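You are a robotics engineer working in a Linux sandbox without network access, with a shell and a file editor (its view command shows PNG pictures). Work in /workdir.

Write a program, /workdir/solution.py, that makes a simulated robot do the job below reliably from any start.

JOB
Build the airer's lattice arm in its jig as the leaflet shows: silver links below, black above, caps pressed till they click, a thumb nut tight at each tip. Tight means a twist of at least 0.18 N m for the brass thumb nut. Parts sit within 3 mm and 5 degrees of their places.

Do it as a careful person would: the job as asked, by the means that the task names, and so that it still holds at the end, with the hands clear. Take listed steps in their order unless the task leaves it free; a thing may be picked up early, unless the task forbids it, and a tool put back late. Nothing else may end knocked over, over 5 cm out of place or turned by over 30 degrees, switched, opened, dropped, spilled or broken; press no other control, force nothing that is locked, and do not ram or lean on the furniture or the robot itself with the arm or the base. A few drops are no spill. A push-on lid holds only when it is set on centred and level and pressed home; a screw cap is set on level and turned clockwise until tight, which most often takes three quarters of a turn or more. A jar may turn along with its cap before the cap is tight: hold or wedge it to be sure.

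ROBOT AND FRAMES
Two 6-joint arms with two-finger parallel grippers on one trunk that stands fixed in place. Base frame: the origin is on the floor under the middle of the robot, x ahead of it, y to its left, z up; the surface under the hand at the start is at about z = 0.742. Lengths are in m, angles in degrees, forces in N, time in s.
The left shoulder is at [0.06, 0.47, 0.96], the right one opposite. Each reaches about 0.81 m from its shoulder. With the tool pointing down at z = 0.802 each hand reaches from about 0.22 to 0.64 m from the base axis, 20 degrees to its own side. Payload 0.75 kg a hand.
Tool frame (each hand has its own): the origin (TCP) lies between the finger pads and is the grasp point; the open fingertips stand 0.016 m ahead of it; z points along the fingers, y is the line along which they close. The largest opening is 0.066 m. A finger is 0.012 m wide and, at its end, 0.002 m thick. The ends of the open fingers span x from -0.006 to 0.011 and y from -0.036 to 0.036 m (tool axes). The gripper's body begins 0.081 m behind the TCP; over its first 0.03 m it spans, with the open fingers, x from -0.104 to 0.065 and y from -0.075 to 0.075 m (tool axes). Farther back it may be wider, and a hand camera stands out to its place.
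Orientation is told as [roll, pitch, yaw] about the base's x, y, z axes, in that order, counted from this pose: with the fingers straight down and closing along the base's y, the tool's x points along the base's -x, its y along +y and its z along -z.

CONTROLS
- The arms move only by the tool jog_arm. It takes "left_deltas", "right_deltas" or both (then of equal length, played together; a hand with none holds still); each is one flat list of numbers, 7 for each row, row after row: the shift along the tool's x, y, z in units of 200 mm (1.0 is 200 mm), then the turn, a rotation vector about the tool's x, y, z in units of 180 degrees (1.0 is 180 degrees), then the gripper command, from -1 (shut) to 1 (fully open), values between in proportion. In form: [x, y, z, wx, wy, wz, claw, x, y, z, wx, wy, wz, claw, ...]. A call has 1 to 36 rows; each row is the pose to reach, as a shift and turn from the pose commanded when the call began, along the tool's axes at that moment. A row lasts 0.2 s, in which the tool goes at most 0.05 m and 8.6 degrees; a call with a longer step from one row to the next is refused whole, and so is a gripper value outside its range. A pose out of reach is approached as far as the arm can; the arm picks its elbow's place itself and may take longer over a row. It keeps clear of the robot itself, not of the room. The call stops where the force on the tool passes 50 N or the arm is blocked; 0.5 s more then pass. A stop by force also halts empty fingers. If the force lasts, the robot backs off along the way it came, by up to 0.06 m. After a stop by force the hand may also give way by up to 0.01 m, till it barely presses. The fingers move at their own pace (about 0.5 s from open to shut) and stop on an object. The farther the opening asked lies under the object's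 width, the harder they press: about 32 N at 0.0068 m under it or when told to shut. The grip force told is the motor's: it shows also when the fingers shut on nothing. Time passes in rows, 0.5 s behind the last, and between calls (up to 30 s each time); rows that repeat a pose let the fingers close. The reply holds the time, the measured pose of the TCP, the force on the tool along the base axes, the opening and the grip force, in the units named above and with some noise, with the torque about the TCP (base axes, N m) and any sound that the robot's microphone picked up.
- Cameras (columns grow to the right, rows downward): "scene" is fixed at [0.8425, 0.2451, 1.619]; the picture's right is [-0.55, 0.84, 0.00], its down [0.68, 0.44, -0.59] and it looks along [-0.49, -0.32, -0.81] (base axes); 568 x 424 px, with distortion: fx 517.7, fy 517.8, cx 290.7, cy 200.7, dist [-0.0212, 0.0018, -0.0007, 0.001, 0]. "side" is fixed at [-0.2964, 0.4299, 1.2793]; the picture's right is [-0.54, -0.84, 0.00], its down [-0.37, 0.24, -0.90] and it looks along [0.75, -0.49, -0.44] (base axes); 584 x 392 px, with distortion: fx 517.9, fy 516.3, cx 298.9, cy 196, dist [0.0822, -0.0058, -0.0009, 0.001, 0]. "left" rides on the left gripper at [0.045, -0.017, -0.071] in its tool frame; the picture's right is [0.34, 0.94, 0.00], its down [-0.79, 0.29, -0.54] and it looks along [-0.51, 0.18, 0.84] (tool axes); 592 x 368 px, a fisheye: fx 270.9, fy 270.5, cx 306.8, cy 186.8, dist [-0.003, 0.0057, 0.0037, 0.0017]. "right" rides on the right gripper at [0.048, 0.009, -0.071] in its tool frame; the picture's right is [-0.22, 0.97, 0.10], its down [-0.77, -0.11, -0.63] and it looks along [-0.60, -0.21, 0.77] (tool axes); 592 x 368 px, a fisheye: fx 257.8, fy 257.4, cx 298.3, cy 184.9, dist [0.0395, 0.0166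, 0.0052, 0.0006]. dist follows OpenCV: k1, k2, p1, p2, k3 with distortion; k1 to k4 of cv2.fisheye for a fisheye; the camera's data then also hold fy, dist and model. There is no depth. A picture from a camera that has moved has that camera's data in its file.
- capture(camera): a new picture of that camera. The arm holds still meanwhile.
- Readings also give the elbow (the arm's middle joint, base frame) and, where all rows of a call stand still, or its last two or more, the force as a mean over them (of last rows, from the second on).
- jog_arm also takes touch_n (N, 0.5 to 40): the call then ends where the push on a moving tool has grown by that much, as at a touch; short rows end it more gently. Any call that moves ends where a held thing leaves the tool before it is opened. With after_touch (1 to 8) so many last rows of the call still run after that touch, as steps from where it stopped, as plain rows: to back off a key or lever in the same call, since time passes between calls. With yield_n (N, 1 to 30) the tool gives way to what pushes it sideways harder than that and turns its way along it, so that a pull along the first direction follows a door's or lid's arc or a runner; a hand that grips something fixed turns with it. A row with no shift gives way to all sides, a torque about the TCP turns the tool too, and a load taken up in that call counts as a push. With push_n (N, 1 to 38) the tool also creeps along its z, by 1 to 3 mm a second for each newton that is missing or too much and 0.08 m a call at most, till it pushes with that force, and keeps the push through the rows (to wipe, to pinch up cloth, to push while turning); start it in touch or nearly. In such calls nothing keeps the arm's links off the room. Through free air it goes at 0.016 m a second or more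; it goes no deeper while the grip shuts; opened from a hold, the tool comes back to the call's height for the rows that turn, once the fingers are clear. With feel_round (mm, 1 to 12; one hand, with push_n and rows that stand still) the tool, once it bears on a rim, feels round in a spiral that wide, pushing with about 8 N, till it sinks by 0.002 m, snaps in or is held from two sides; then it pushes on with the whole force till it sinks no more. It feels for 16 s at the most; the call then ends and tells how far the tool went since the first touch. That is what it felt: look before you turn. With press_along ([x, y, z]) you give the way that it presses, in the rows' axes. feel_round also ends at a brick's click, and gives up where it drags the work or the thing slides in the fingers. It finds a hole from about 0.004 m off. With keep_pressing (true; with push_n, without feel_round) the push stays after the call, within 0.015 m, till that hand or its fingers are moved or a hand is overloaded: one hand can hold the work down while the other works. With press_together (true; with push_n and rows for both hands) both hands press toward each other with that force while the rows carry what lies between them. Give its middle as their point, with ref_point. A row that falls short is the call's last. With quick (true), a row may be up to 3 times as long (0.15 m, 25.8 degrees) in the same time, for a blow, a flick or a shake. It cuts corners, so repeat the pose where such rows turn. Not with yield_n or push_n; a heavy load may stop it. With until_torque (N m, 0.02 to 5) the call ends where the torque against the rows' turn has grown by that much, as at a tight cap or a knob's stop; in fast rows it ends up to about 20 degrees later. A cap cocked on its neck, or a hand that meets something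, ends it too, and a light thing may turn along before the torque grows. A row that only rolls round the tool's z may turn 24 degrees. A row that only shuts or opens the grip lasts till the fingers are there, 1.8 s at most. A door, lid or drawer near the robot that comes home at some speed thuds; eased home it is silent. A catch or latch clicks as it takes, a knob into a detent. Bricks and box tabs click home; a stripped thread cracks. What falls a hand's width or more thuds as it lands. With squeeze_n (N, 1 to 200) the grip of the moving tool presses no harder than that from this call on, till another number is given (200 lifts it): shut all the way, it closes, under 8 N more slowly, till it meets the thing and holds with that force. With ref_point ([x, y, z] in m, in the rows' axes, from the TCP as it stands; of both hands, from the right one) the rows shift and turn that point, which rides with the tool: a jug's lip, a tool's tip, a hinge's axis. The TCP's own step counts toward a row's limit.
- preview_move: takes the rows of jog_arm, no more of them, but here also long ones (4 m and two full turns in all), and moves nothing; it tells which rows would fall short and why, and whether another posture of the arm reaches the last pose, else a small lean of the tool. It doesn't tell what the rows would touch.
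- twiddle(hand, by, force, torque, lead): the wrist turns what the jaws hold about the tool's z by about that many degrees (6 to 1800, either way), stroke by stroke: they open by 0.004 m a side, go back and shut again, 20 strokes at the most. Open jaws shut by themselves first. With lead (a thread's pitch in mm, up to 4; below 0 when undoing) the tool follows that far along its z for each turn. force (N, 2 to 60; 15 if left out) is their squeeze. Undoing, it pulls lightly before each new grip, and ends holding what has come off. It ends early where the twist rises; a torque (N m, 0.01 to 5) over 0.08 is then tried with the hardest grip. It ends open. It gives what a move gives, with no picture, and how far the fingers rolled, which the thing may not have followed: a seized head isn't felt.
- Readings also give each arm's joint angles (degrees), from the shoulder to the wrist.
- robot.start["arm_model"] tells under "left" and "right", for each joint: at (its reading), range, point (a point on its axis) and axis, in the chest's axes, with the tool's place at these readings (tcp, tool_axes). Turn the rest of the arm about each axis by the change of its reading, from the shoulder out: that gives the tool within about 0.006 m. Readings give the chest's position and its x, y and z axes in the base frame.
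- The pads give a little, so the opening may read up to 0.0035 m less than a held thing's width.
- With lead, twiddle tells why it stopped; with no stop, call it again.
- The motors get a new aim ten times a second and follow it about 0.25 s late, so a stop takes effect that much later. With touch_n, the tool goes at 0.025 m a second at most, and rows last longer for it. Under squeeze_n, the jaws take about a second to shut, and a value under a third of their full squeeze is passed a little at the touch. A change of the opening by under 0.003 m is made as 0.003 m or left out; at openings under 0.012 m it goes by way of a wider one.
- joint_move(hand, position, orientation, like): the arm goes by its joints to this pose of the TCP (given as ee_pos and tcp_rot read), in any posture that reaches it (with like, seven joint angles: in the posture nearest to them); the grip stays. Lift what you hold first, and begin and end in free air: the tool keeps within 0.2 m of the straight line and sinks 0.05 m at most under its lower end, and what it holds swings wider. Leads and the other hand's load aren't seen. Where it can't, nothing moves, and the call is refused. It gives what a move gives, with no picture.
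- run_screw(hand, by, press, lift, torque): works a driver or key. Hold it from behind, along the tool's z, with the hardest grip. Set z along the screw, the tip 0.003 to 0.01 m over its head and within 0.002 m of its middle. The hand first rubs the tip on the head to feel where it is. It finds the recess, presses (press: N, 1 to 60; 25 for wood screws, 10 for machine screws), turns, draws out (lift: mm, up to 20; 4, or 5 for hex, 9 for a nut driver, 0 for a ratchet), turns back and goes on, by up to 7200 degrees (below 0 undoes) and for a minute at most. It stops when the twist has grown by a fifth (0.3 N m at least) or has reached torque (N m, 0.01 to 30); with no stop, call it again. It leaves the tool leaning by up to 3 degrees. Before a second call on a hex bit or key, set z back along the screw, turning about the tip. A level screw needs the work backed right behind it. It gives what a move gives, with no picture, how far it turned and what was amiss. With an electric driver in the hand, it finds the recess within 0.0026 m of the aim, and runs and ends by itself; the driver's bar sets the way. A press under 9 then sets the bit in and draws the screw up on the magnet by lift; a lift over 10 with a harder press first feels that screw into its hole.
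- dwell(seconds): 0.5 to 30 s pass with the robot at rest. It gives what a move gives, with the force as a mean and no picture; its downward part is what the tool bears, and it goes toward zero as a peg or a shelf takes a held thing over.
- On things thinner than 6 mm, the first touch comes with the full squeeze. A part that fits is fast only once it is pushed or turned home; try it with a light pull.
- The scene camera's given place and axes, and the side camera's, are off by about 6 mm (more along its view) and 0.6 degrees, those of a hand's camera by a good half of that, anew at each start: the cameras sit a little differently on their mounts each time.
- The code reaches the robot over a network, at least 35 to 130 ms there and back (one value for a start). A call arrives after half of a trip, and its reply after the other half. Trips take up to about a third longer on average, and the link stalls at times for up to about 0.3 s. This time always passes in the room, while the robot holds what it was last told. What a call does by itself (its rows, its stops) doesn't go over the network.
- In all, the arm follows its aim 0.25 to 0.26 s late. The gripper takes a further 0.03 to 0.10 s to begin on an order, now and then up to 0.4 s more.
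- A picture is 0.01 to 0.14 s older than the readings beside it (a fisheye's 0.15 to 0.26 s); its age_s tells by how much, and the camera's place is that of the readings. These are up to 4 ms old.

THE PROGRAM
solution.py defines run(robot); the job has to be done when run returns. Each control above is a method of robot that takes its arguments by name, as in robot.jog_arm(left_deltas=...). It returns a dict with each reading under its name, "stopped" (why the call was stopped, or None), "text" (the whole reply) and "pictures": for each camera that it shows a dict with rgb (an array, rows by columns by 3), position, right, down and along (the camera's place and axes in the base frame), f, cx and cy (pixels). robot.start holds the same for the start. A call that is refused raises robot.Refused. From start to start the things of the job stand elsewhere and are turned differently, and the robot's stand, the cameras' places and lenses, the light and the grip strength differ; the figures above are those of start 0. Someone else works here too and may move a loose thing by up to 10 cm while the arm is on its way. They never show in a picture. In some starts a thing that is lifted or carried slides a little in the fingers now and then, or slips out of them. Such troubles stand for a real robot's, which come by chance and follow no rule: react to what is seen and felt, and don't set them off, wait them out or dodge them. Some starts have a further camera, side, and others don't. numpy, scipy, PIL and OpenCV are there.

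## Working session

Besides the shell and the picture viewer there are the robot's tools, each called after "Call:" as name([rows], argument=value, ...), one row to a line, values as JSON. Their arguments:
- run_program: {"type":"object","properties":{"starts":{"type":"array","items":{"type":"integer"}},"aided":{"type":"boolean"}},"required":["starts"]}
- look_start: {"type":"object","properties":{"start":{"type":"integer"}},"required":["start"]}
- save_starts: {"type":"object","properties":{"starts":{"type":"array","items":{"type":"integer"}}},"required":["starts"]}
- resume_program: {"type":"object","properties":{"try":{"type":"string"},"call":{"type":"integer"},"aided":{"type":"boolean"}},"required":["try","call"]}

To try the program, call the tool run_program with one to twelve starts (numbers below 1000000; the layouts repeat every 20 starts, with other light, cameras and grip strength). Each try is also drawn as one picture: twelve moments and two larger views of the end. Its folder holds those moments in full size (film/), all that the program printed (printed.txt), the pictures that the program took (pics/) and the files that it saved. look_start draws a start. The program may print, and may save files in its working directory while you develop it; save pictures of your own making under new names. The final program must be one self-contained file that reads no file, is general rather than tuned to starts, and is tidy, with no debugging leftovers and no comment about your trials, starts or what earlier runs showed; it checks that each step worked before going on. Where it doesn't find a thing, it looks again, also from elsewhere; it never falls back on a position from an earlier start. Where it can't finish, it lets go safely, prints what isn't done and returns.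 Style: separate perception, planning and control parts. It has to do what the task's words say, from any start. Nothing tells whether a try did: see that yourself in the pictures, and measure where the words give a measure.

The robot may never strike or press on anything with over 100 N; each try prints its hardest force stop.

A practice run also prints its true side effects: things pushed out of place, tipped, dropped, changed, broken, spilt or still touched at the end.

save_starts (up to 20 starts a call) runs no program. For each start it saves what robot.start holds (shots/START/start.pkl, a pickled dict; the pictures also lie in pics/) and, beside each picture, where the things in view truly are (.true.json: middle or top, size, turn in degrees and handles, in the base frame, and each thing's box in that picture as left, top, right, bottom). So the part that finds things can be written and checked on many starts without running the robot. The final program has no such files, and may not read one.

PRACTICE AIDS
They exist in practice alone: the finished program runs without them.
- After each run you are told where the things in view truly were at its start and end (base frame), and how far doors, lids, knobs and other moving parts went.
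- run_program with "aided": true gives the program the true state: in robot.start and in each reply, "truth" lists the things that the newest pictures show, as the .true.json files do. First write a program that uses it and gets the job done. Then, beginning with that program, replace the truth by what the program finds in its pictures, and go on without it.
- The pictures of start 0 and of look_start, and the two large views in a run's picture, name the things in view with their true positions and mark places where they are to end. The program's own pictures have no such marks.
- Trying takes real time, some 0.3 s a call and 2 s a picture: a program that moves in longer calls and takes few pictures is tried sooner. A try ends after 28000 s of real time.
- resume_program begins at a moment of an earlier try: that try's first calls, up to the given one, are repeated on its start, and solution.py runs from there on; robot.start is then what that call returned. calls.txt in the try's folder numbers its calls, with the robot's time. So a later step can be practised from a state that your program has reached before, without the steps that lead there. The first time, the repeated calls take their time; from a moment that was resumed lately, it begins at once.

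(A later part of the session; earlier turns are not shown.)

```bash
cd /workdir && ls && wc -l src/*.py rec.py dev.py && cat mk.sh
```

```text
calib.pkl
dev.py
e1.py
e10.py
e11.py
e12.py
e2.py
e3.py
e4.py
e5.py
e6.py
e7.py
e8.py
e9.py
ed.py
explib.py
fric.pkl
mk.sh
mont.py
pics
rec.py
runs
shots
solution.py
src
src_v1
start0
sv
t1.py
t10.py
t11.py
t12.py
t13.py
t14.py
t15.py
t16.py
t17.py
t18.py
t19.py
t2.py
t20.py
t21.py
t22.py
t23.py
t24.py
t25.py
t26.py
t27.py
t28.py
t29.py
t3.py
t30.py
t4.py
t5.py
t6.py
t7.py
t8.py
t9.py
up.py
v
   139 src/00_head.py
    45 src/10_edges.py
   396 src/12_shapes.py
   153 src/20_vision.py
   267 src/22_calib.py
   276 src/24_things.py
   270 src/30_plan.py
   297 src/40_control.py
   304 src/50_job.py
    57 rec.py
    93 dev.py
  2297 total
#!/bin/bash
# mk.sh dev [SNAP STEPS] | mk.sh final
if [ "$1" = final ]; then
  cat src/*.py | grep -v -E '^\s*dbg\(|# dbg$' | cat -s | python -c "
import sys,re
s=sys.stdin.read()
s=re.sub(r'\n\n(?=(class |def |# ====.*\n# [A-Z]))','\n\n\n',s)
s=re.sub(r'(\n    [^\n]*\n)\n(?=[A-Za-z#])(?!class |def )',lambda m:m.group(1)+'\n\n',s)
open('solution.py','w').write(s)"
else (cat src/*.py; echo "SNAP='$2'; STEPS=${3:-99}"; cat rec.py) > solution.py; fi
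python -c "import ast;ast.parse(open('solution.py').read())"
```

```bash
cd /workdir && cat src/00_head.py src/10_edges.py src/12_shapes.py
```

```text
"""Builds the airer's lattice arm in its jig with two hands.

The leaflet's order is kept: long and short silver links, long and short black
links, eight caps, two thumb nuts.  Every grasp and every fit is guided by the
camera of the hand that does it, since the arms' own readings are too coarse.

Parts of this file: geometry, shapes of the things, perception, planning,
control, and the job itself.  Lengths are in metres and angles in radians.
"""
import copy
import itertools
from collections import namedtuple

import cv2
import numpy as np
from scipy.spatial.transform import Rotation

MM = 0.001
DEG = np.pi / 180
UP = np.array([0.0, 0.0, 1.0])
SIDES = ("left", "right")


class Failed(Exception):
    """A step did not work; the text says why."""


# =============================================================================
# Geometry
# =============================================================================

def rot_y(angle):
    c, s = np.cos(angle), np.sin(angle)
    return np.array([[c, 0, s], [0, 1, 0], [-s, 0, c]])


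def rot_z(angle):
    c, s = np.cos(angle), np.sin(angle)
    return np.array([[c, -s, 0], [s, c, 0], [0, 0, 1]])


def rot(vector):
    return cv2.Rodrigues(np.array(vector, float))[0]


def rotvec(matrix):
    return Rotation.from_matrix(matrix).as_rotvec()


def norm(vectors):
    return np.linalg.norm(vectors, axis=-1)


def unit(vectors):
    return vectors / np.maximum(norm(vectors), 1e-12)[..., None]


def wrap(angle, period=2 * np.pi):
    return (angle + period / 2) % period - period / 2


def ramp(value, zero, one):
    return np.clip((value - zero) / (one - zero), 0, 1)


def grid(*axes):
    """All combinations of the values on the axes, one a row."""
    return np.stack(np.meshgrid(*axes, indexing="ij"), -1).reshape(-1, len(axes))


def segment_distance(points, a, b):
    """Distance of points from the segments a-b; the arguments broadcast."""
    span = b - a
    along = np.sum((points - a) * span, -1) / np.maximum(np.sum(span * span, -1), 1e-12)
    return norm(points - a - np.clip(along, 0, 1)[..., None] * span)


class Pose:
    """A rigid motion: position p and axes R."""

    def __init__(self, p=(0, 0, 0), R=None):
        self.p = np.array(p, float)
        self.R = np.eye(3) if R is None else R

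    def __matmul__(self, other):
        return Pose(self.p + self.R @ other.p, self.R @ other.R)

    def __call__(self, points):
        return np.asarray(points, float) @ self.R.T + self.p

    def inverse(self):
        return Pose(-self.R.T @ self.p, self.R.T)

    def shifted(self, shift):
        return Pose(self.p + shift, self.R)

    def raised(self, height):
        return self.shifted(height * UP)

    def nudged(self, step):
        """Shifted by step[:3] and turned by step[3:6], both in the outer frame."""
        return Pose(self.p + step[:3], rot(step[3:6]) @ self.R)

    def step_to(self, other):
        return np.r_[other.p - self.p, rotvec(other.R @ self.R.T)]

    @property
    def yaw(self):
        return np.arctan2(self.R[1, 0], self.R[0, 0])

    @property
    def tilt(self):
        return np.arccos(np.clip(self.R[2, 2], -1, 1))


def spread(sideways, height, tilt, yaw):
    """A tolerance or a doubt about a pose, from millimetres and degrees."""
    return np.r_[np.array([sideways, sideways, height]) * MM, np.array([tilt, tilt, yaw]) * DEG]


def seek(score, points, pivot, covariance):
    """The shift and turn about the pivot that give the points the best score, in three ever finer stages."""
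    draws, root = np.random.default_rng(0), np.linalg.cholesky(covariance)
    best = np.zeros((1, 6))
    for stage, count in enumerate((5000, 1200, 1200)):
        steps = np.resize(best, (count, 6)) + draws.normal(size=(count, 6)) @ root.T * 1.2 / 3.5 ** stage
        turns = Rotation.from_rotvec(steps[:, 3:]).as_matrix().transpose(0, 2, 1)
        best = steps[np.argsort(-score((points - pivot) @ turns + pivot + steps[:, None, :3], stage))[:8]]
    return best[0]


def jacobian(function, x, steps):
    """The function's value at x and its derivatives, one a column."""
    value = function(x)
    columns = [(function(x + step * axis) - value) / step
               for step, axis in zip(steps, np.eye(len(x)))]
    return value, np.stack(columns, -1)


# =============================================================================
# Shapes of the things
# =============================================================================

# The qualities of a colour (see qualities()).  An edge's contrast tells which of
# them are higher inside the outline than outside.
LIGHT, BLUE, RED, BRASS, GREY = np.eye(5)


class Edges:
    """Points on outlines, with the direction along and out of each, and its contrast."""

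    def __init__(self, points, along, outward, contrast):
        self.points = np.asarray(points, float)
        self.along = np.broadcast_to(np.asarray(along, float), self.points.shape)
        self.outward = np.broadcast_to(np.asarray(outward, float), self.points.shape)
        self.contrast = np.broadcast_to(contrast, (len(self.points), len(LIGHT)))

    def __len__(self):
        return len(self.points)

    def __getitem__(self, chosen):
        return Edges(self.points[chosen], self.along[chosen], self.outward[chosen], self.contrast[chosen])

    def placed(self, pose, scale=1.0):
        return Edges(pose(self.points * scale), self.along @ pose.R.T, self.outward @ pose.R.T, self.contrast)

    @staticmethod
    def join(parts):
        return Edges(*(np.concatenate([getattr(part, name) for part in parts])
                       for name in ("points", "along", "outward", "contrast")))

    @staticmethod
    def line(a, b, outward, contrast, count):
        a, b = np.asarray(a, float), np.asarray(b, float)
        shares = (np.arange(count)[:, None] + 0.5) / count
        return Edges(a + shares * (b - a), unit(b - a), outward, contrast)

    @staticmethod
    def arc(centre, radius, contrast, count, first=0.0, sweep=2 * np.pi):
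        angle = first + sweep * (np.arange(count) + 0.5) / count
        radial = np.c_[np.cos(angle), np.sin(angle), np.zeros(count)]
        return Edges(np.asarray(centre) + radius * radial, np.cross(UP, radial), radial, contrast)


class Prism:
    """An upright solid: all within radius of the segment a-b, from low to high."""

    def __init__(self, a, b, radius, low, high):
        self.a, self.b = np.array(a[:2], float), np.array(b[:2], float)
        self.radius, self.low, self.high = radius, low, high

    def hides(self, points, eye, margin):
        """Whether the solid, grown by margin, lies between the points and the eye."""
        rise = np.maximum(eye[2] - points[:, 2], 1e-6)
        enter = np.maximum((self.low - margin - points[:, 2]) / rise, 0)
        leave = (self.high + margin - points[:, 2]) / rise
        shares = np.linspace(enter, leave, 7)[..., None]
        path = points[:, :2] + shares * (eye[:2] - points[:, :2])
        return (leave > enter) & (segment_distance(path, self.a, self.b).min(0) < self.radius + margin)

    def rim(self, contrast, spacing=2 * MM):
        """The outline of the top face."""
        a, b = np.r_[self.a, self.high], np.r_[self.b, self.high]
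        count = int(np.pi * self.radius / spacing) + 2
        if norm(b - a) == 0:
            return Edges.arc(a, self.radius, contrast, 2 * count)
        side = np.cross(UP, unit(b - a))
        first = np.arctan2(side[1], side[0])
        return Edges.join(
            [Edges.arc(a, self.radius, contrast, count, first, np.pi),
             Edges.arc(b, self.radius, contrast, count, first + np.pi, np.pi)]
            + [Edges.line(a + self.radius * out, b + self.radius * out, out, contrast,
                          int(norm(b - a) / spacing / 1.5)) for out in (side, -side)])

    def silhouette(self, eye, contrast, spacing=2 * MM):
        """The outline as it is seen from the eye."""
        rim = self.rim(contrast, spacing)
        facing = np.sum(rim.outward * (eye - rim.points), -1) > 0
        top = rim[facing != (eye[2] > self.high)]
        foot = rim[facing != (eye[2] < self.low)].placed(Pose((0, 0, self.low - self.high)))
        return Edges.join([top, foot] + self.flanks(eye, contrast, spacing))

    def flanks(self, eye, contrast, spacing=2 * MM):
        """The two upright lines that bound a cylinder as it is seen from the eye."""
        toward = eye[:2] - self.a
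        if norm(self.b - self.a) > 0 or norm(toward) < 2 * self.radius:
            return []
        slant = norm(toward) / norm(eye - np.r_[self.a, self.high])
        lines = []
        for sign in (1, -1):
            angle = np.arctan2(toward[1], toward[0]) + sign * np.arccos(self.radius / norm(toward))
            out = rot_z(angle)[:, 0]
            foot = np.r_[self.a, 0] + self.radius * out
            lines.append(Edges.line(foot + self.low * UP, foot + self.high * UP, out, contrast,
                                    int((self.high - self.low) * slant / spacing) + 1))
        return lines


def cylinder(centre, radius, low, high):
    return Prism(centre, centre, radius, low, high)


# The kit's sizes are given at scale 1; its true scale is measured with the jig.
PITCH = 75 * MM
SPLAY = 40 * DEG

# Crossings of the lattice as (across, along), link by link in the leaflet's
# order.  A short link's second crossing is a tip of the arm.
SILVER_SEATS = [((-1, 0), (0, -1), (1, -2)), ((-1, 2), (0, 1), (1, 0)), ((-1, -2), (0, -3)), ((1, 2), (0, 3))]
BLACK_SEATS = [((-1, 0), (0, 1), (1, 2)), ((-1, -2), (0, -1), (1, 0)), ((-1, 2), (0, 3)), ((1, -2), (0, -3))]
TIPS = [(0, 3), (0, -3)]
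PIVOTS = [crossing for seat in SILVER_SEATS for crossing in seat if crossing not in TIPS]


def node(crossing):
    """Where a crossing lies in the jig's frame."""
    return PITCH * np.array([crossing[0] * np.sin(SPLAY), crossing[1] * np.cos(SPLAY), 0])


def spans(seats):
    return [(node(a), node(b)) for seat in seats for a, b in zip(seat, seat[1:])]


class JigShape:
    """The blue plate.  Its frame has x away from the robot and y along the arm."""

    name = "jig"
    half = np.array([68.9, 195.15, 0]) * MM
    foot = -4.05 * MM
    ground = -7.0 * MM
    seat = 13.7 * MM
    socket_top = 12.9 * MM
    stripe_top = 1.26 * MM

    def __init__(self):
        sockets = [node(crossing) for crossing in PIVOTS + TIPS]
        self.posts = [cylinder((a + b) / 2, 3.6 * MM, 0, 16.8 * MM) for a, b in spans(BLACK_SEATS)]
        self.solids = [cylinder(centre, 9.35 * MM, 0, self.socket_top) for centre in sockets] + self.posts
        self.stripes = [Prism(a, b, 4.11 * MM, 0, self.stripe_top) for a, b in spans(SILVER_SEATS)]
        self.marks = [Edges.arc(centre + self.socket_top * UP, 6.1 * MM, -LIGHT, 16) for centre in sockets]
        for a, b in spans(SILVER_SEATS):
            inset, side = 11 * MM * unit(b - a), np.cross(UP, unit(b - a))
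            for out in (side, -side):
                shift = 4.11 * MM * out + self.stripe_top * UP
                self.marks.append(Edges.line(a + inset + shift, b - inset + shift, out, -BLUE, 12))

    def edges(self, eye):
        corners = self.half * [(1, 1, 0), (-1, 1, 0), (-1, -1, 0), (1, -1, 0), (1, 1, 0)]
        lines = []
        for a, b in zip(corners, corners[1:]):
            out = unit(a + b)
            drop = self.foot * UP * (out @ (eye - a) > 0)
            lines.append(Edges.line(a + drop, b + drop, out, BLUE, int(norm(b - a) / (4 * MM))))
        return Edges.join(lines + self.marks)


class LinkShape:
    """A flat link along x, with its underside at z = 0."""

    is_link = True

    def __init__(self, name, joints):
        self.name = name
        self.joints = PITCH * np.outer(np.arange(joints) - (joints - 1) / 2, [1, 0, 0])
        self.body = Prism(self.joints[0], self.joints[-1], self.radius, 0, self.height)
        self.solids = [self.body]
        self.symmetries = [0, np.pi]


class SilverLink(LinkShape):
    """A link with pins above and their heads below; a short one has its brass stud at +x."""

    radius = 8.0 * MM
    height = 3.0 * MM
    washer_top = 4.0 * MM
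    pin_top = 18.6 * MM
    stud_top = 21.2 * MM
    foot = -5.2 * MM
    slack = 2.3 * MM

    def __init__(self, name, joints):
        super().__init__(name, joints)
        self.has_stud = joints == 2
        tops = [self.pin_top, self.stud_top] if self.has_stud else [self.pin_top] * joints
        self.pins = [cylinder(joint, 3.1 * MM, self.washer_top, top) for joint, top in zip(self.joints, tops)]
        self.solids += self.pins
        if self.has_stud:
            self.symmetries = [0]

    def edges(self, eye):
        washers = Edges.join([Edges.arc(joint + self.washer_top * UP, 6 * MM, -LIGHT, 24) for joint in self.joints])
        far_rims = washers[np.sum(washers.outward * unit(eye - washers.points), -1) < 0.1]
        return Edges.join([self.body.rim(GREY + 0.6 * LIGHT, 1.5 * MM), far_rims])

    @staticmethod
    def likeness(looks, wood):
        return ramp(looks @ GREY, -0.27, -0.12) * ramp((looks - wood) @ LIGHT, -0.45, -0.2)


class BlackLink(LinkShape):
    radius = 7.9 * MM
    height = 4.0 * MM
    hole = 3.6 * MM
    foot = 0.0
    slack = 4 * MM
    has_stud = False

    def edges(self, eye):
        contrast = 0.7 * (GREY - LIGHT)
        holes = Edges.join([Edges.arc(joint + self.height * UP, self.hole, -contrast, 16) for joint in self.joints])
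        sight = unit(eye - holes.points)
        near_rims = holes[(np.sum(holes.outward * sight, -1) > -0.05) & (sight[:, 2] > 0.68)]
        return Edges.join([self.body.silhouette(eye, contrast, 1.5 * MM), near_rims])

    @staticmethod
    def likeness(looks, wood):
        return ramp(looks @ GREY, -0.3, -0.15) * ramp((looks - wood) @ LIGHT, 0, -0.3)


class RoundShape:
    """A cap or nut, standing on z = 0 as it is fitted."""

    foot = 0.0
    is_link = has_stud = False
    joints = np.zeros((1, 3))
    symmetries = np.arange(0, 360, 15) * DEG

    def __init__(self):
        self.body = cylinder((0, 0), self.radius, 0, self.height)
        self.solids = [self.body]


class CapShape(RoundShape):
    name = "cap"
    radius = 7.1 * MM
    height = 12.2 * MM
    slack = 4 * MM

    def edges(self, eye):
        return self.body.silhouette(eye, RED, 1.2 * MM)

    @staticmethod
    def likeness(looks, wood):
        return ramp((looks - wood) @ RED, 0.35, 0.75)


class NutShape(RoundShape):
    name = "thumb nut"
    radius = 12.35 * MM
    height = 11.9 * MM
    hole = 2.9 * MM
    slack = 10 * MM
    lead = 1 * MM

    def edges(self, eye):
        """Only the face counts, since the side mirrors whatever is near."""
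        face = self.height * UP * (eye[2] > self.height / 2)
        rim = Edges.arc(face, self.radius, BRASS, 54)
        far_rim = rim[np.sum(rim.outward * unit(eye - rim.points), -1) < 0.1]
        return Edges.join([far_rim, Edges.arc(face, self.hole, -LIGHT, 24)])

    @staticmethod
    def likeness(looks, wood):
        return ramp((looks - wood) @ BRASS, 0.12, 0.35)


JIG, CAP, NUT = JigShape(), CapShape(), NutShape()
LONG_SILVER, SHORT_SILVER = SilverLink("long silver link", 3), SilverLink("short silver link", 2)
LONG_BLACK, SHORT_BLACK = BlackLink("long black link", 3), BlackLink("short black link", 2)


class Fingers:
    """The fingers in the tool's frame, from points (x, distance behind the pad, z) in mm."""

    END = 15.6 * MM
    FRONT = 8.35 * MM
    PAD = np.array([3.5, 0, 11.4]) * MM
    BODY = grid(np.linspace(-104, 65, 8), np.linspace(-75, 75, 7), [-81]) * MM
    BLADE = [(8.4, 0, 15.6), (8.4, 2.2, 15.6), (-1.4, 0, 15.6), (-1.4, 2.2, 15.6), (16, 3.5, -22),
             (16, 18, -22), (-31, 8, -68), (-31, 35, -68), (10, 8, -68), (10, 35, -68)]
    KNUCKLE = [(16, 4, -22), (16, 22, -22), (21, 5, -32), (21, 24, -32), (20, 6, -44),
               (20, 30, -44), (12, 8, -68), (12, 40, -68), (0, 8, -68), (0, 40, -68)]

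    @staticmethod
    def points(points, sign, opening):
        return (np.array(points) * MM + [0, opening / 2, 0]) * [1, sign, 1]

    @classmethod
    def edges(cls, opening):
        lines = []
        for sign in (1, -1):
            for a, b, out, count in (((8.35, 2.2, 15.6), (14.7, 15.3, -15.5), (1, sign, 0), 20),
                                     ((7.3, 0, 15.6), (-0.4, 0, 15.6), (0, -sign, 1), 12),
                                     ((-1.4, 0, 15.6), (-17.5, 4.4, -29.5), (0, -sign, 0), 25)):
                lines.append(Edges.line(*cls.points([a, b], sign, opening), out, -LIGHT, count))
        return Edges.join(lines)

    @classmethod
    def outline(cls, opening):
        """Points along the corners of both blades, from the tips up."""
        tips, roots = np.array(cls.BLADE[:4]), [(16, 3.5, -22), (16, 18, -22), (-15, 3.5, -22), (-15, 18, -22)]
        points = np.concatenate([tips + share * (roots - tips) for share in (0, 0.1, 0.2, 0.4, 0.7, 1)])
        points = np.r_[points, (tips[:2] + tips[2:]) / 2]
        return np.concatenate([cls.points(points, sign, opening) for sign in (1, -1)])

    @classmethod
    def hulls(cls, opening):
        for sign, corners in itertools.product((1, -1), (cls.BLADE, cls.KNUCKLE)):
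            pairs = itertools.combinations(cls.points(corners, sign, opening), 2)
            yield np.concatenate([np.linspace(a, b, 6) for a, b in pairs])


class Thing:
    """A shape at a pose, at the kit's scale, and the views that showed it there."""

    def __init__(self, shape, pose, scale, views=()):
        self.shape, self.pose, self.scale, self.views = shape, pose, scale, list(views)

    def at(self, pose):
        return Thing(self.shape, pose, self.scale, self.views)

    def turned(self, turn):
        """The thing turned about its middle, by a turn that is given in the outer frame."""
        return self.at(Pose(self.middle, turn) @ self.pose.shifted(-self.middle))

    def alikes(self):
        """The thing in all poses that make no difference to it."""
        return [self.at(self.pose @ Pose(R=rot_z(turn))) for turn in self.shape.symmetries]

    def point(self, local):
        return self.pose(np.asarray(local) * self.scale)

    def local(self, points):
        return self.pose.inverse()(points) / self.scale

    @property
    def middle(self):
        return self.point(self.shape.height / 2 * UP)

    @property
    def joints(self):
        return self.point(self.shape.joints)

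    @property
    def width(self):
        return 2 * self.shape.radius * self.scale

    @property
    def bottom(self):
        """The height of the thing's lowest point."""
        ends = self.point([joint + z * UP for joint in self.shape.joints for z in (self.shape.foot, self.shape.height)])
        return ends[:, 2].min() - self.width / 2 * np.sin(self.pose.tilt)

    def core(self):
        """Points that are spread through the thing, a little inside its outline."""
        rim = self.shape.body.rim(GREY, (7 if self.shape.is_link else 4) * MM)
        return self.point(rim.points - 0.3 * self.shape.radius * rim.outward - self.shape.height / 2 * UP)

    def distance(self, points):
        """How far the points are from the thing's outline, seen from above."""
        a, b = self.point(self.shape.joints[[0, -1]] + self.shape.height / 2 * UP)[:, :2]
        return segment_distance(points[..., :2], a, b) - self.shape.radius * self.scale

    def sits_in(self, place):
        """Whether the thing is down in a place, but for its shape's slack."""
        return self.pose.tilt < 15 * DEG and any(
            norm(apart[:, :2]).max() < 2.2 * MM and abs(apart[:, 2]).max() < self.shape.slack
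            for apart in (alike.joints - place.joints for alike in self.alikes()))

    def solids(self):
        """Upright solids that enclose the thing."""
        solids = []
        for solid in self.shape.solids:
            ends = self.point([np.r_[end, z] for end in (solid.a, solid.b) for z in (solid.low, solid.high)])
            radius = solid.radius * self.scale
            solids.append(Prism(ends[0], ends[-1], radius, ends[:, 2].min(),
                                ends[:, 2].max() + radius * np.sin(self.pose.tilt)))
        return solids

    def hides(self, points, eye, margin):
        points, eye = self.local(points), self.local(eye)
        return np.any([solid.hides(points, eye, margin) for solid in self.shape.solids], 0)


class ArmModel:
    """An arm's nominal kinematics: waist, shoulder, elbow, forearm roll, wrist pitch and roll."""

    def __init__(self, side, start):
        model = start["arm_model"][side]
        shoulder, elbow, wrist = np.array(model["point"])[[1, 3, 5]]
        self.side = side
        self.signs = np.array([-1, 1, 1, -1, 1, -1]) if side == "left" else np.ones(6)
        self.shoulder = start["chest position"] + shoulder
        self.upper, self.fore, self.hand = norm(np.diff([shoulder, elbow, wrist, model["tcp"]], axis=0))
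        self.bend = np.arccos((elbow - shoulder)[2] / self.upper) - model["at"][1] * DEG

    def frames(self, q):
        """The tool's pose, and a point on each joint's axis and that axis."""
        waist = rot_z(q[0])
        elbow = self.shoulder + self.upper * (waist @ rot_y(q[1] + self.bend))[:, 2]
        fore = waist @ rot_y(q[1] + q[2]) @ rot_z(q[3])
        wrist = elbow + self.fore * fore[:, 2]
        tool = fore @ rot_y(q[4]) @ rot_z(q[5])
        points = [self.shoulder, self.shoulder, elbow, wrist, wrist, wrist]
        axes = [UP, waist[:, 1], waist[:, 1], fore[:, 2], fore[:, 1], tool[:, 2]]
        return Pose(wrist + self.hand * tool[:, 2], tool), points, axes

    def pose(self, q):
        return self.frames(q)[0]

    def rates(self, q, focus=(0, 0, 0)):
        """Shift of a point of the tool, and the tool's turn, for a turn of each joint."""
        tool, points, axes = self.frames(q)
        return np.r_[np.cross(axes, tool(focus) - np.array(points)).T, np.array(axes).T]

    def joints(self, tool):
        """The joint angles for a pose; one that is out of reach gives a straight arm."""
        wrist = tool((0, 0, -self.hand)) - self.shoulder
        cosine = (wrist @ wrist - self.upper ** 2 - self.fore ** 2) / (2 * self.upper * self.fore)
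        elbow = np.arccos(np.clip(cosine, -1, 1))
        waist = np.arctan2(wrist[1], wrist[0])
        shoulder = np.arctan2(norm(wrist[:2]), wrist[2]) - np.arctan2(
            self.fore * np.sin(elbow), self.upper + self.fore * np.cos(elbow))
        rest = (rot_z(waist) @ rot_y(shoulder + elbow)).T @ tool.R
        return np.array([waist, shoulder - self.bend, elbow + self.bend, np.arctan2(rest[1, 2], rest[0, 2]),
                         np.arccos(np.clip(rest[2, 2], -1, 1)), np.arctan2(rest[2, 1], -rest[2, 0])])

    def read_pose(self, reply):
        turn = Rotation.from_euler("xyz", reply[self.side + "_tcp_rot"], degrees=True).as_matrix()
        return Pose(reply[self.side + "_ee_pos"], turn @ rot_y(np.pi))

    def read_joints(self, reply):
        """The told joint angles, made finer with the told pose."""
        q = np.delete(reply[self.side + "_joint angles"], 2) * DEG * self.signs
        weight = np.repeat([7.0, 1.0], 3)
        rates = weight[:, None] * self.rates(q)
        miss = weight * self.pose(q).step_to(self.read_pose(reply))
        return q + np.linalg.solve(rates.T @ rates + np.eye(6), rates.T @ miss)
```

```bash
cd /workdir && cat src/20_vision.py src/22_calib.py
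```

```text
# =============================================================================
# Perception: pictures and the fitting of outlines
# =============================================================================

class Picture:
    """One picture, its lens and the place that the robot tells for the camera."""

    def __init__(self, data, white=(1, 1, 1)):
        self.focal = np.array([data["f"], data.get("fy", data["f"])])
        self.centre = np.array([data["cx"], data["cy"]])
        self.fisheye = data.get("model") == "fisheye"
        self.dist = np.array(data.get("dist", np.zeros(5)), float)
        u, _, vt = np.linalg.svd(np.c_[data["right"], data["down"], data["along"]])
        self.told = Pose(data["position"], u @ vt)
        self.rgb = cv2.GaussianBlur(np.asarray(data["rgb"], np.float32), (0, 0), 0.7) / np.float32(white)
        self.white = white  # dbg
        self.usable = np.zeros(self.rgb.shape[:2], np.uint8)
        self.usable[3:-3, 3:-3] = 1
        if self.fisheye:
            self._cut_dark_corners()

    def _cut_dark_corners(self):
        rows, columns = np.indices(self.usable.shape)
        radius = np.hypot(columns - self.centre[0], rows - self.centre[1])
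        lit = radius[self.rgb.max(2) > 20]
        if lit.size:
            self.usable[radius > np.percentile(lit, 99.9) - 5] = 0

    def project(self, points):
        """Pixels of points that are given in the camera's frame."""
        xy, z = points[..., :2], points[..., 2]
        if self.fisheye:
            off_axis = np.maximum(norm(xy), 1e-9)
            angle = np.arctan2(off_axis, z)
            bend = np.polyval(np.r_[self.dist[::-1], 1], np.minimum(angle, 1.5) ** 2)
            flat = xy * (angle * bend / off_axis)[..., None]
        else:
            k1, k2, p1, p2, k3 = self.dist
            flat = xy / np.maximum(z, 1e-3)[..., None]
            x, y = np.moveaxis(np.clip(flat, -1, 1), -1, 0)
            r2 = x * x + y * y
            flat = flat * (1 + r2 * (k1 + r2 * (k2 + r2 * k3)))[..., None] + np.stack(
                [2 * p1 * x * y + p2 * (r2 + 2 * x * x), p1 * (r2 + 2 * y * y) + 2 * p2 * x * y], -1)
        return flat * self.focal + self.centre

    def cover(self, points, margin=3):
        """Marks what lies behind a convex body (camera frame) as hidden, with a margin in pixels."""
        hull = cv2.convexHull(np.round(self.project(points)).astype(np.int32))
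        cv2.fillConvexPoly(self.usable, hull, 0)
        cv2.polylines(self.usable, [hull], True, 0, 2 * margin + 1)

    def shows(self, pixels):
        return sample(self.usable, pixels, cv2.INTER_NEAREST) > 0


def sample(image, pixels, mode=cv2.INTER_LINEAR):
    """The image's values at an array of pixels."""
    flat = np.clip(pixels, -9, 9999).reshape(-1, 2).astype(np.float32)
    count = len(flat)
    block = np.resize(flat, (count // 512 + 1, 512, 2))
    values = cv2.remap(image, block, None, mode, borderMode=cv2.BORDER_REPLICATE)
    return values.reshape((-1,) + image.shape[2:])[:count].reshape(pixels.shape[:-1] + image.shape[2:])


def edge_pixels(picture, edges, points=None):
    """Pixels of edges (camera frame), and the directions there from inside to outside."""
    points = edges.points if points is None else points
    pixels = picture.project(points)
    along = unit(picture.project(points + 1e-4 * edges.along) - pixels)
    across = np.stack([along[..., 1], -along[..., 0]], -1)
    outward = picture.project(points + 1e-4 * edges.outward) - pixels
    return pixels, across * np.where(np.sum(across * outward, -1) < 0, -1, 1)[..., None]


def qualities(rgb):
    """How light, blue, red, brassy and grey colours are; only the first depends on the light."""
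    r, g, b = np.moveaxis(np.log(rgb + 5), -1, 0)
    tint = r - 2 * g + b
    return np.stack([(r + g + b) / 3, b - r, tint, g - b, -np.hypot(b - r, tint)], -1)


def edge_support(picture, edges, points, width):
    """For each placing of the edges' points, the summed evidence in the picture."""
    pixels, across = edge_pixels(picture, edges, points)
    inside, outside = (qualities(sample(picture.rgb, pixels + k * across)) for k in (-width, width))
    strength = np.sum((inside - outside) * edges.contrast, -1)
    return np.sum(np.tanh(strength / 0.4) * picture.shows(pixels), -1)


def measure_edges(picture, edges, reach):
    """Seeks each edge within reach (pixels): where it is, its normal, and whether found."""
    pixels, across = edge_pixels(picture, edges)
    offsets = np.arange(-reach - 3, reach + 3.01, 0.5)
    line = pixels[:, None] + offsets[:, None] * across[:, None]
    side = (across[:, ::-1] * [1, -1])[:, None]
    profile = sum(sample(picture.rgb, line + k * side) for k in (-1, 0, 1)) / 3
    looks = qualities(profile)
    strength = np.sum(np.maximum((looks[:, :-6] - looks[:, 6:]) * edges.contrast[:, None], -0.05), -1)
    change = profile[:, :-6] - profile[:, 6:]
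    offsets = offsets[3:-3]
    rows = np.arange(len(pixels))
    nearness = np.exp(-0.5 * (offsets / reach) ** 2) * (abs(offsets) <= reach)
    best = np.argmax(strength * nearness, 1)
    slope = np.sum((profile[:, 1:-5] - profile[:, 5:-1]) * unit(change[rows, best])[:, None], -1)
    close = abs(np.arange(len(offsets)) - best[:, None]) <= 2
    peak = np.argmax(np.where(close, slope, -np.inf), 1)
    before, top, after = (slope[rows, peak + k] for k in (-1, 0, 1))
    fraction = np.clip(0.5 * (after - before) / np.maximum(2 * top - before - after, 1e-6), -1, 1)
    seen = pixels + (offsets[peak] + 0.5 * fraction)[:, None] * across
    found = (strength[rows, best] > 0.1) & (top > 4) & picture.shows(pixels) & picture.shows(seen)
    return seen, across, found


class Fit:
    """The parameters that lay a model's edges on the edges in pictures.

    model(x) lists (picture, edges in that camera's frame), and spread tells how
    far x may be from zero, as standard deviations or as a covariance.
    """

    EDGE_NOISE = 0.7

    def __init__(self, model, spread, reaches=(6, 3, 2), start=None):
        spread = np.asarray(spread, float)
        prior = np.diag(spread ** -2) if spread.ndim == 1 else np.linalg.inv(spread)
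        self.x = np.zeros(len(prior)) if start is None else np.array(start, float)
        for reach in reaches:
            self._improve(model, prior, reach)

    def _improve(self, model, prior, reach):
        placed = model(self.x)
        seen, across, found = (np.concatenate(column) for column in
                               zip(*(measure_edges(picture, edges, reach) for picture, edges in placed)))

        def misses(x):
            pixels = np.concatenate([picture.project(edges.points) for picture, edges in model(x)])
            return np.sum((pixels - seen) * across, -1)

        miss, slopes = jacobian(misses, self.x, np.full(len(self.x), 1e-5))
        step = np.zeros(len(self.x))
        for tolerance in np.geomspace(reach, max(0.5, reach / 5), 6):
            weight = found / (1 + ((miss + slopes @ step) / tolerance) ** 2) ** 2 / self.EDGE_NOISE ** 2
            self.information = (slopes.T * weight) @ slopes
            self.covariance = np.linalg.inv(self.information + prior)
            step = -self.covariance @ ((slopes.T * weight) @ miss + prior @ self.x)
        self.x = self.x + step
        self.miss = miss + slopes @ step
        self.agrees = found & (abs(self.miss) < 1.0)
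        self.shown = np.concatenate([picture.shows(picture.project(edges.points)) for picture, edges in placed])
        self.count = int(self.agrees.sum())
        self.share = self.count / max(1, self.shown.sum())


# =============================================================================
# Perception: the jig, and where the hands and their cameras truly are
# =============================================================================

class View:
    """A picture with the true pose of its camera and, for a hand's camera, of the tool."""

    def __init__(self, picture, camera, tool=None):
        self.picture, self.camera, self.tool = picture, camera, tool
        self.into = camera.inverse()

    def pixels(self, points):
        return self.picture.project(self.into(points))

    def shows(self, points):
        return self.picture.shows(self.pixels(points))

    def looks(self, points):
        return qualities(sample(self.picture.rgb, self.pixels(points)))

    def without(self, things):
        """A copy of the view in which the things count as hidden."""
        picture = copy.copy(self.picture)
        picture.usable = picture.usable.copy()
        for thing in things:
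            for solid in thing.shape.solids:
                rim = solid.rim(GREY, 4 * MM).points
                corners = thing.point(np.r_[rim, rim - (solid.high - solid.low) * UP])
                if self.shows(corners).any():
                    picture.cover(self.into(corners), margin=1)
        return View(picture, self.camera, self.tool)

    def edges_of(self, thing, others=()):
        """The thing's edges, in its own frame, that this view should show."""
        edges = thing.shape.edges(thing.local(self.camera.p))
        pixels = self.pixels(thing.point(edges.points))
        apart = np.diff(np.cumsum(norm(np.diff(pixels, axis=0, prepend=0))) // 2.5, prepend=0) > 0
        edges = edges[apart & self.picture.shows(pixels)]
        points = thing.point(edges.points)
        hidden = np.zeros(len(edges), bool)
        for other in [thing, *others]:
            if other.pose.tilt < 30 * DEG:
                hidden |= other.hides(points, self.camera.p, -0.3 * MM if other is thing else 0.8 * MM)
        return edges[~hidden]


def best_nudge(view, edges, pivot, covariance):
    """The shift and turn about the pivot that lay the edges best on the picture."""
    seen = edges.placed(view.into)
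    return seek(lambda points, stage: edge_support(view.picture, seen, view.into(points), (7, 4, 2)[stage]),
                edges.points, pivot, covariance)


def find_jig(views, level):
    """The jig's rough pose: the blue oblong with less blue all round it."""
    cell = 4 * MM
    xs, ys = np.arange(0.15, 0.8, cell), np.arange(-0.5, 0.5, cell)
    points = grid(xs, ys, [level]).reshape(len(xs), len(ys), 3)
    blue, seen = 0, 0
    for view in views:
        looks, shown = view.looks(points) @ BLUE, view.shows(points)
        if shown.any():
            blue = blue + shown * np.clip((looks - np.percentile(looks[shown], 60) - 0.2) / 0.3, 0, 1)
            seen = seen + shown
    blue = np.float32(blue / np.maximum(seen, 1))
    offsets = grid(np.arange(-45, 46) * cell, np.arange(-65, 66) * cell, [0]).reshape(91, 131, 3)
    best, pose = 0.4, None
    for yaw in np.arange(-24, 25, 2) * DEG:
        beyond = np.max((abs(offsets @ rot_z(yaw)) - JIG.half)[..., :2], -1)
        inside, around = beyond < 0, (beyond > 0) & (beyond < 0.035)
        score = cv2.filter2D(blue, -1, np.float32(inside / inside.sum() - around / around.sum()))
        if score.max() > best:
            best, pose = score.max(), Pose(points.reshape(-1, 3)[score.argmax()], rot_z(yaw))
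    return pose


class Calibration:
    """The jig's pose and scale and both arms' errors, fitted to all sightings of the jig.

    An arm's errors are the shift and tilt of its base, each joint's offset and
    gain, and the shift and tilt of its tool.  From here on, poses are in the
    jig's frame.
    """

    JIG_SPREAD = np.r_[0.02, 0.02, 0.012, 2 * DEG, 0.06]
    ARM_SPREAD = np.r_[[1 * MM] * 3, [0.25 * DEG] * 2, np.array([1, 0.6, 0.6, 3, 3, 3]) * DEG,
                       [0.004] * 6, [0.6 * MM] * 3, [0.3 * DEG] * 2]
    SCATTER = np.diag(np.repeat([0.3 * MM, 0.08 * DEG], 3) ** 2)
    ERRORS = {"left": slice(5, 27), "right": slice(27, 49)}

    def __init__(self, arms):
        self.arms, self.rough_jig = arms, Pose()
        self.mounts, self.lenses = {}, {}
        self.sightings = []
        self.x = np.zeros(49)
        self.refit()

    @property
    def scale(self):
        return 1 + self.x[4]

    @property
    def jig(self):
        return Thing(JIG, Pose(), self.scale)

    def base(self, x=None):
        """The pose of the robot's base frame."""
        x = self.x if x is None else x
        return self.rough_jig.nudged(np.r_[x[:3], 0, 0, x[3]]).inverse()

    def _errors(self, side, x):
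        errors = (self.x if x is None else x)[self.ERRORS[side]]
        shoulder = Pose(self.arms[side].shoulder)
        base = self.base(x) @ shoulder.nudged(np.r_[errors[:5], 0]) @ shoulder.inverse()
        return base, errors[5:11], 1 + errors[11:17], Pose().nudged(np.r_[errors[17:], 0])

    def tool(self, side, joints, x=None):
        """The tool's true pose at these readings of the joints."""
        base, offsets, gains, flange = self._errors(side, x)
        return base @ self.arms[side].pose(joints * gains + offsets) @ flange

    def joints(self, side, tool):
        """The readings of the joints at which the tool truly has this pose."""
        base, offsets, gains, flange = self._errors(side, None)
        return (self.arms[side].joints(base.inverse() @ tool @ flange.inverse()) - offsets) / gains

    def in_sight(self, side, points):
        """Whether points of the tool's frame are all in the picture of the hand's camera."""
        return View(self.lenses[side], self.mounts[side]).shows(points).all()

    def _in_jig(self, side, joints, seen):
        """The step from a camera's pose over the unscaled jig to the expected one, with its derivatives."""
        def miss(x):
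            camera = self.tool(side, joints, x) @ self.mounts[side]
            return seen.step_to(Pose(camera.p / (1 + x[4]), camera.R))
        return jacobian(miss, self.x, np.full(len(self.x), 1e-5))

    def _covariance(self, slide):
        """The parameters' covariance if the jig may have slid about that far on the table."""
        covariance = np.linalg.inv(self.information)
        covariance[:4, :4] += np.diag(np.array([slide, slide, 0, slide / JIG.half[1]]) ** 2)
        return covariance

    def loosen(self, slide):
        self.information = np.linalg.inv(self._covariance(slide))
        self.pull = self.information @ self.x

    def expect(self, side, joints, slide):
        """The camera's pose over the unscaled jig, and the covariance of its error."""
        camera = self.tool(side, joints) @ self.mounts[side]
        pose = Pose(camera.p / self.scale, camera.R)
        slopes = self._in_jig(side, joints, pose)[1]
        return pose, slopes @ self._covariance(slide) @ slopes.T + self.SCATTER

    def add(self, side, joints, seen, information):
        weight = np.linalg.solve(np.eye(6) + information @ self.SCATTER, information)
        self.sightings.append((side, joints, seen, weight))
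        self._absorb(self.sightings[-1:])

    def refit(self):
        """Takes all sightings in anew, starting from the present estimate."""
        self.information = np.diag(np.r_[self.JIG_SPREAD, self.ARM_SPREAD, self.ARM_SPREAD] ** -2.0)
        self.pull = np.zeros(len(self.x))
        self._absorb(self.sightings)

    def _absorb(self, sightings):
        for side, joints, seen, weight in sightings:
            miss, slopes = self._in_jig(side, joints, seen)
            self.information += slopes.T @ weight @ slopes
            self.pull += slopes.T @ weight @ (slopes @ self.x - miss)
        self.x = np.linalg.solve(self.information, self.pull)


class HandCamera:
    """Turns a hand camera's pictures into views, and calibrates itself on the way."""

    MOUNT_SPREAD = np.r_[2 * MM, 2 * MM, 5 * MM, [0.35 * DEG] * 3]
    FULL_OPENING = 0.066

    def __init__(self, side, start, calibration):
        self.side, self.calibration = side, calibration
        calibration.lenses[side] = Picture(start["pictures"][side])
        self.told_mount = calibration.arms[side].read_pose(start).inverse() @ calibration.lenses[side].told
        calibration.mounts[side] = self.told_mount
        self.finger_pictures = []
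        self.whites = []

    def view(self, data, joints, opening, things, held=None):
        """held is the thing in the fingers, with its pose in the tool's frame."""
        if opening > self.FULL_OPENING - 0.5 * MM and len(self.finger_pictures) < 5:
            self.finger_pictures.append((Picture(data), Fingers.edges(opening)))
            self._fit_mount()
        mount = self.calibration.mounts[self.side]
        picture = Picture(data, np.median(self.whites, 0) if self.whites else (1, 1, 1))
        for hull in Fingers.hulls(opening):
            picture.cover(mount.inverse()(hull))
        if held:
            things = [*things, Thing(held.shape, self.calibration.tool(self.side, joints) @ held.pose, held.scale)]
        sighted = self._sight_jig(picture, joints, things, 0) or self._sight_jig(picture, joints, things, 6 * MM)
        self.saw_jig = sighted is not None  # dbg
        camera = sighted or self.calibration.tool(self.side, joints) @ mount
        view = View(picture, camera, camera @ mount.inverse())
        if sighted and len(self.whites) < 6:
            self._note_white(View(Picture(data), camera), view)
        return view

    def _fit_mount(self):
        """Finds the camera's place on the hand from the outlines of the open fingers."""
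        steps = np.arange(-7, 7.1) * MM
        shifts = grid(steps, steps, 2.2 * steps)
        support = 0
        for picture, edges in self.finger_pictures[-3:]:
            seen = edges[::2].placed(self.told_mount.inverse())
            support = support + edge_support(picture, seen, seen.points - shifts[:, None], 3)

        def model(x):
            into = (self.told_mount @ Pose().nudged(x)).inverse()
            return [(picture, edges.placed(into)) for picture, edges in self.finger_pictures]

        fit = Fit(model, self.MOUNT_SPREAD, (4, 2), np.r_[shifts[np.argmax(support)], 0, 0, 0])
        self.calibration.mounts[self.side] = self.told_mount @ Pose().nudged(fit.x)
        self.calibration.refit()

    def _sight_jig(self, picture, joints, things, slide):
        """The camera's pose by the jig's outlines, or None if too little of them shows."""
        expected, covariance = self.calibration.expect(self.side, joints, slide)

        def scaled(pose):
            return Pose(pose.p * self.calibration.scale, pose.R)

        def visible(step):
            return View(picture, scaled(expected.nudged(step))).edges_of(self.calibration.jig, things)

        step, stages = np.zeros(6), [(4, 2)]
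        least_count, least_share = (90, 0.8) if slide else (40, 0.6)
        doubt = np.sqrt(np.trace(covariance[3:, 3:]) + np.trace(covariance[:3, :3]) / expected.p[2] ** 2)
        if doubt > 0.8 * DEG and len(visible(step)) > least_count:
            edges = visible(step)
            nudge = best_nudge(View(picture, expected), edges[::len(edges) // 120 + 1], expected.p, covariance)
            step, stages = -np.r_[rot(-nudge[3:]) @ nudge[:3], nudge[3:]], [(8, 5), (3, 2)]
        for reaches in stages:
            edges = visible(step)
            if len(edges) < least_count:
                return None
            fit = Fit(lambda x: [(picture, edges.placed(expected.nudged(x).inverse()))], covariance, reaches, step)
            step = fit.x
        self.fit = fit  # dbg
        if fit.share < least_share or step @ np.linalg.solve(covariance, step) > 60:
            return None
        unpulled = np.linalg.solve(fit.information + 1e-3 * np.linalg.inv(covariance),
                                   np.linalg.solve(fit.covariance, step))
        if slide:
            dbg('JIG SLID', step[:3] * 1e3, step[3:] / DEG)
            self.calibration.loosen(slide)
        self.calibration.add(self.side, joints, expected.nudged(unpulled), fit.information)
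        return scaled(expected.nudged(step))

    def _note_white(self, raw, view):
        """Notes the colour cast, which shows on the jig's white stripes."""
        points = np.concatenate([np.linspace(a, b, 11)[3:-3] for a, b in spans(SILVER_SEATS)])
        points = self.calibration.jig.point(points + JIG.stripe_top * UP)
        colours = sample(raw.picture.rgb, raw.pixels(points))[view.shows(points)]
        colours = colours[colours.max(1) < 240]
        if len(colours) > 3:
            self.whites.append(np.median(colours / colours.mean(1, keepdims=True), 0))
```

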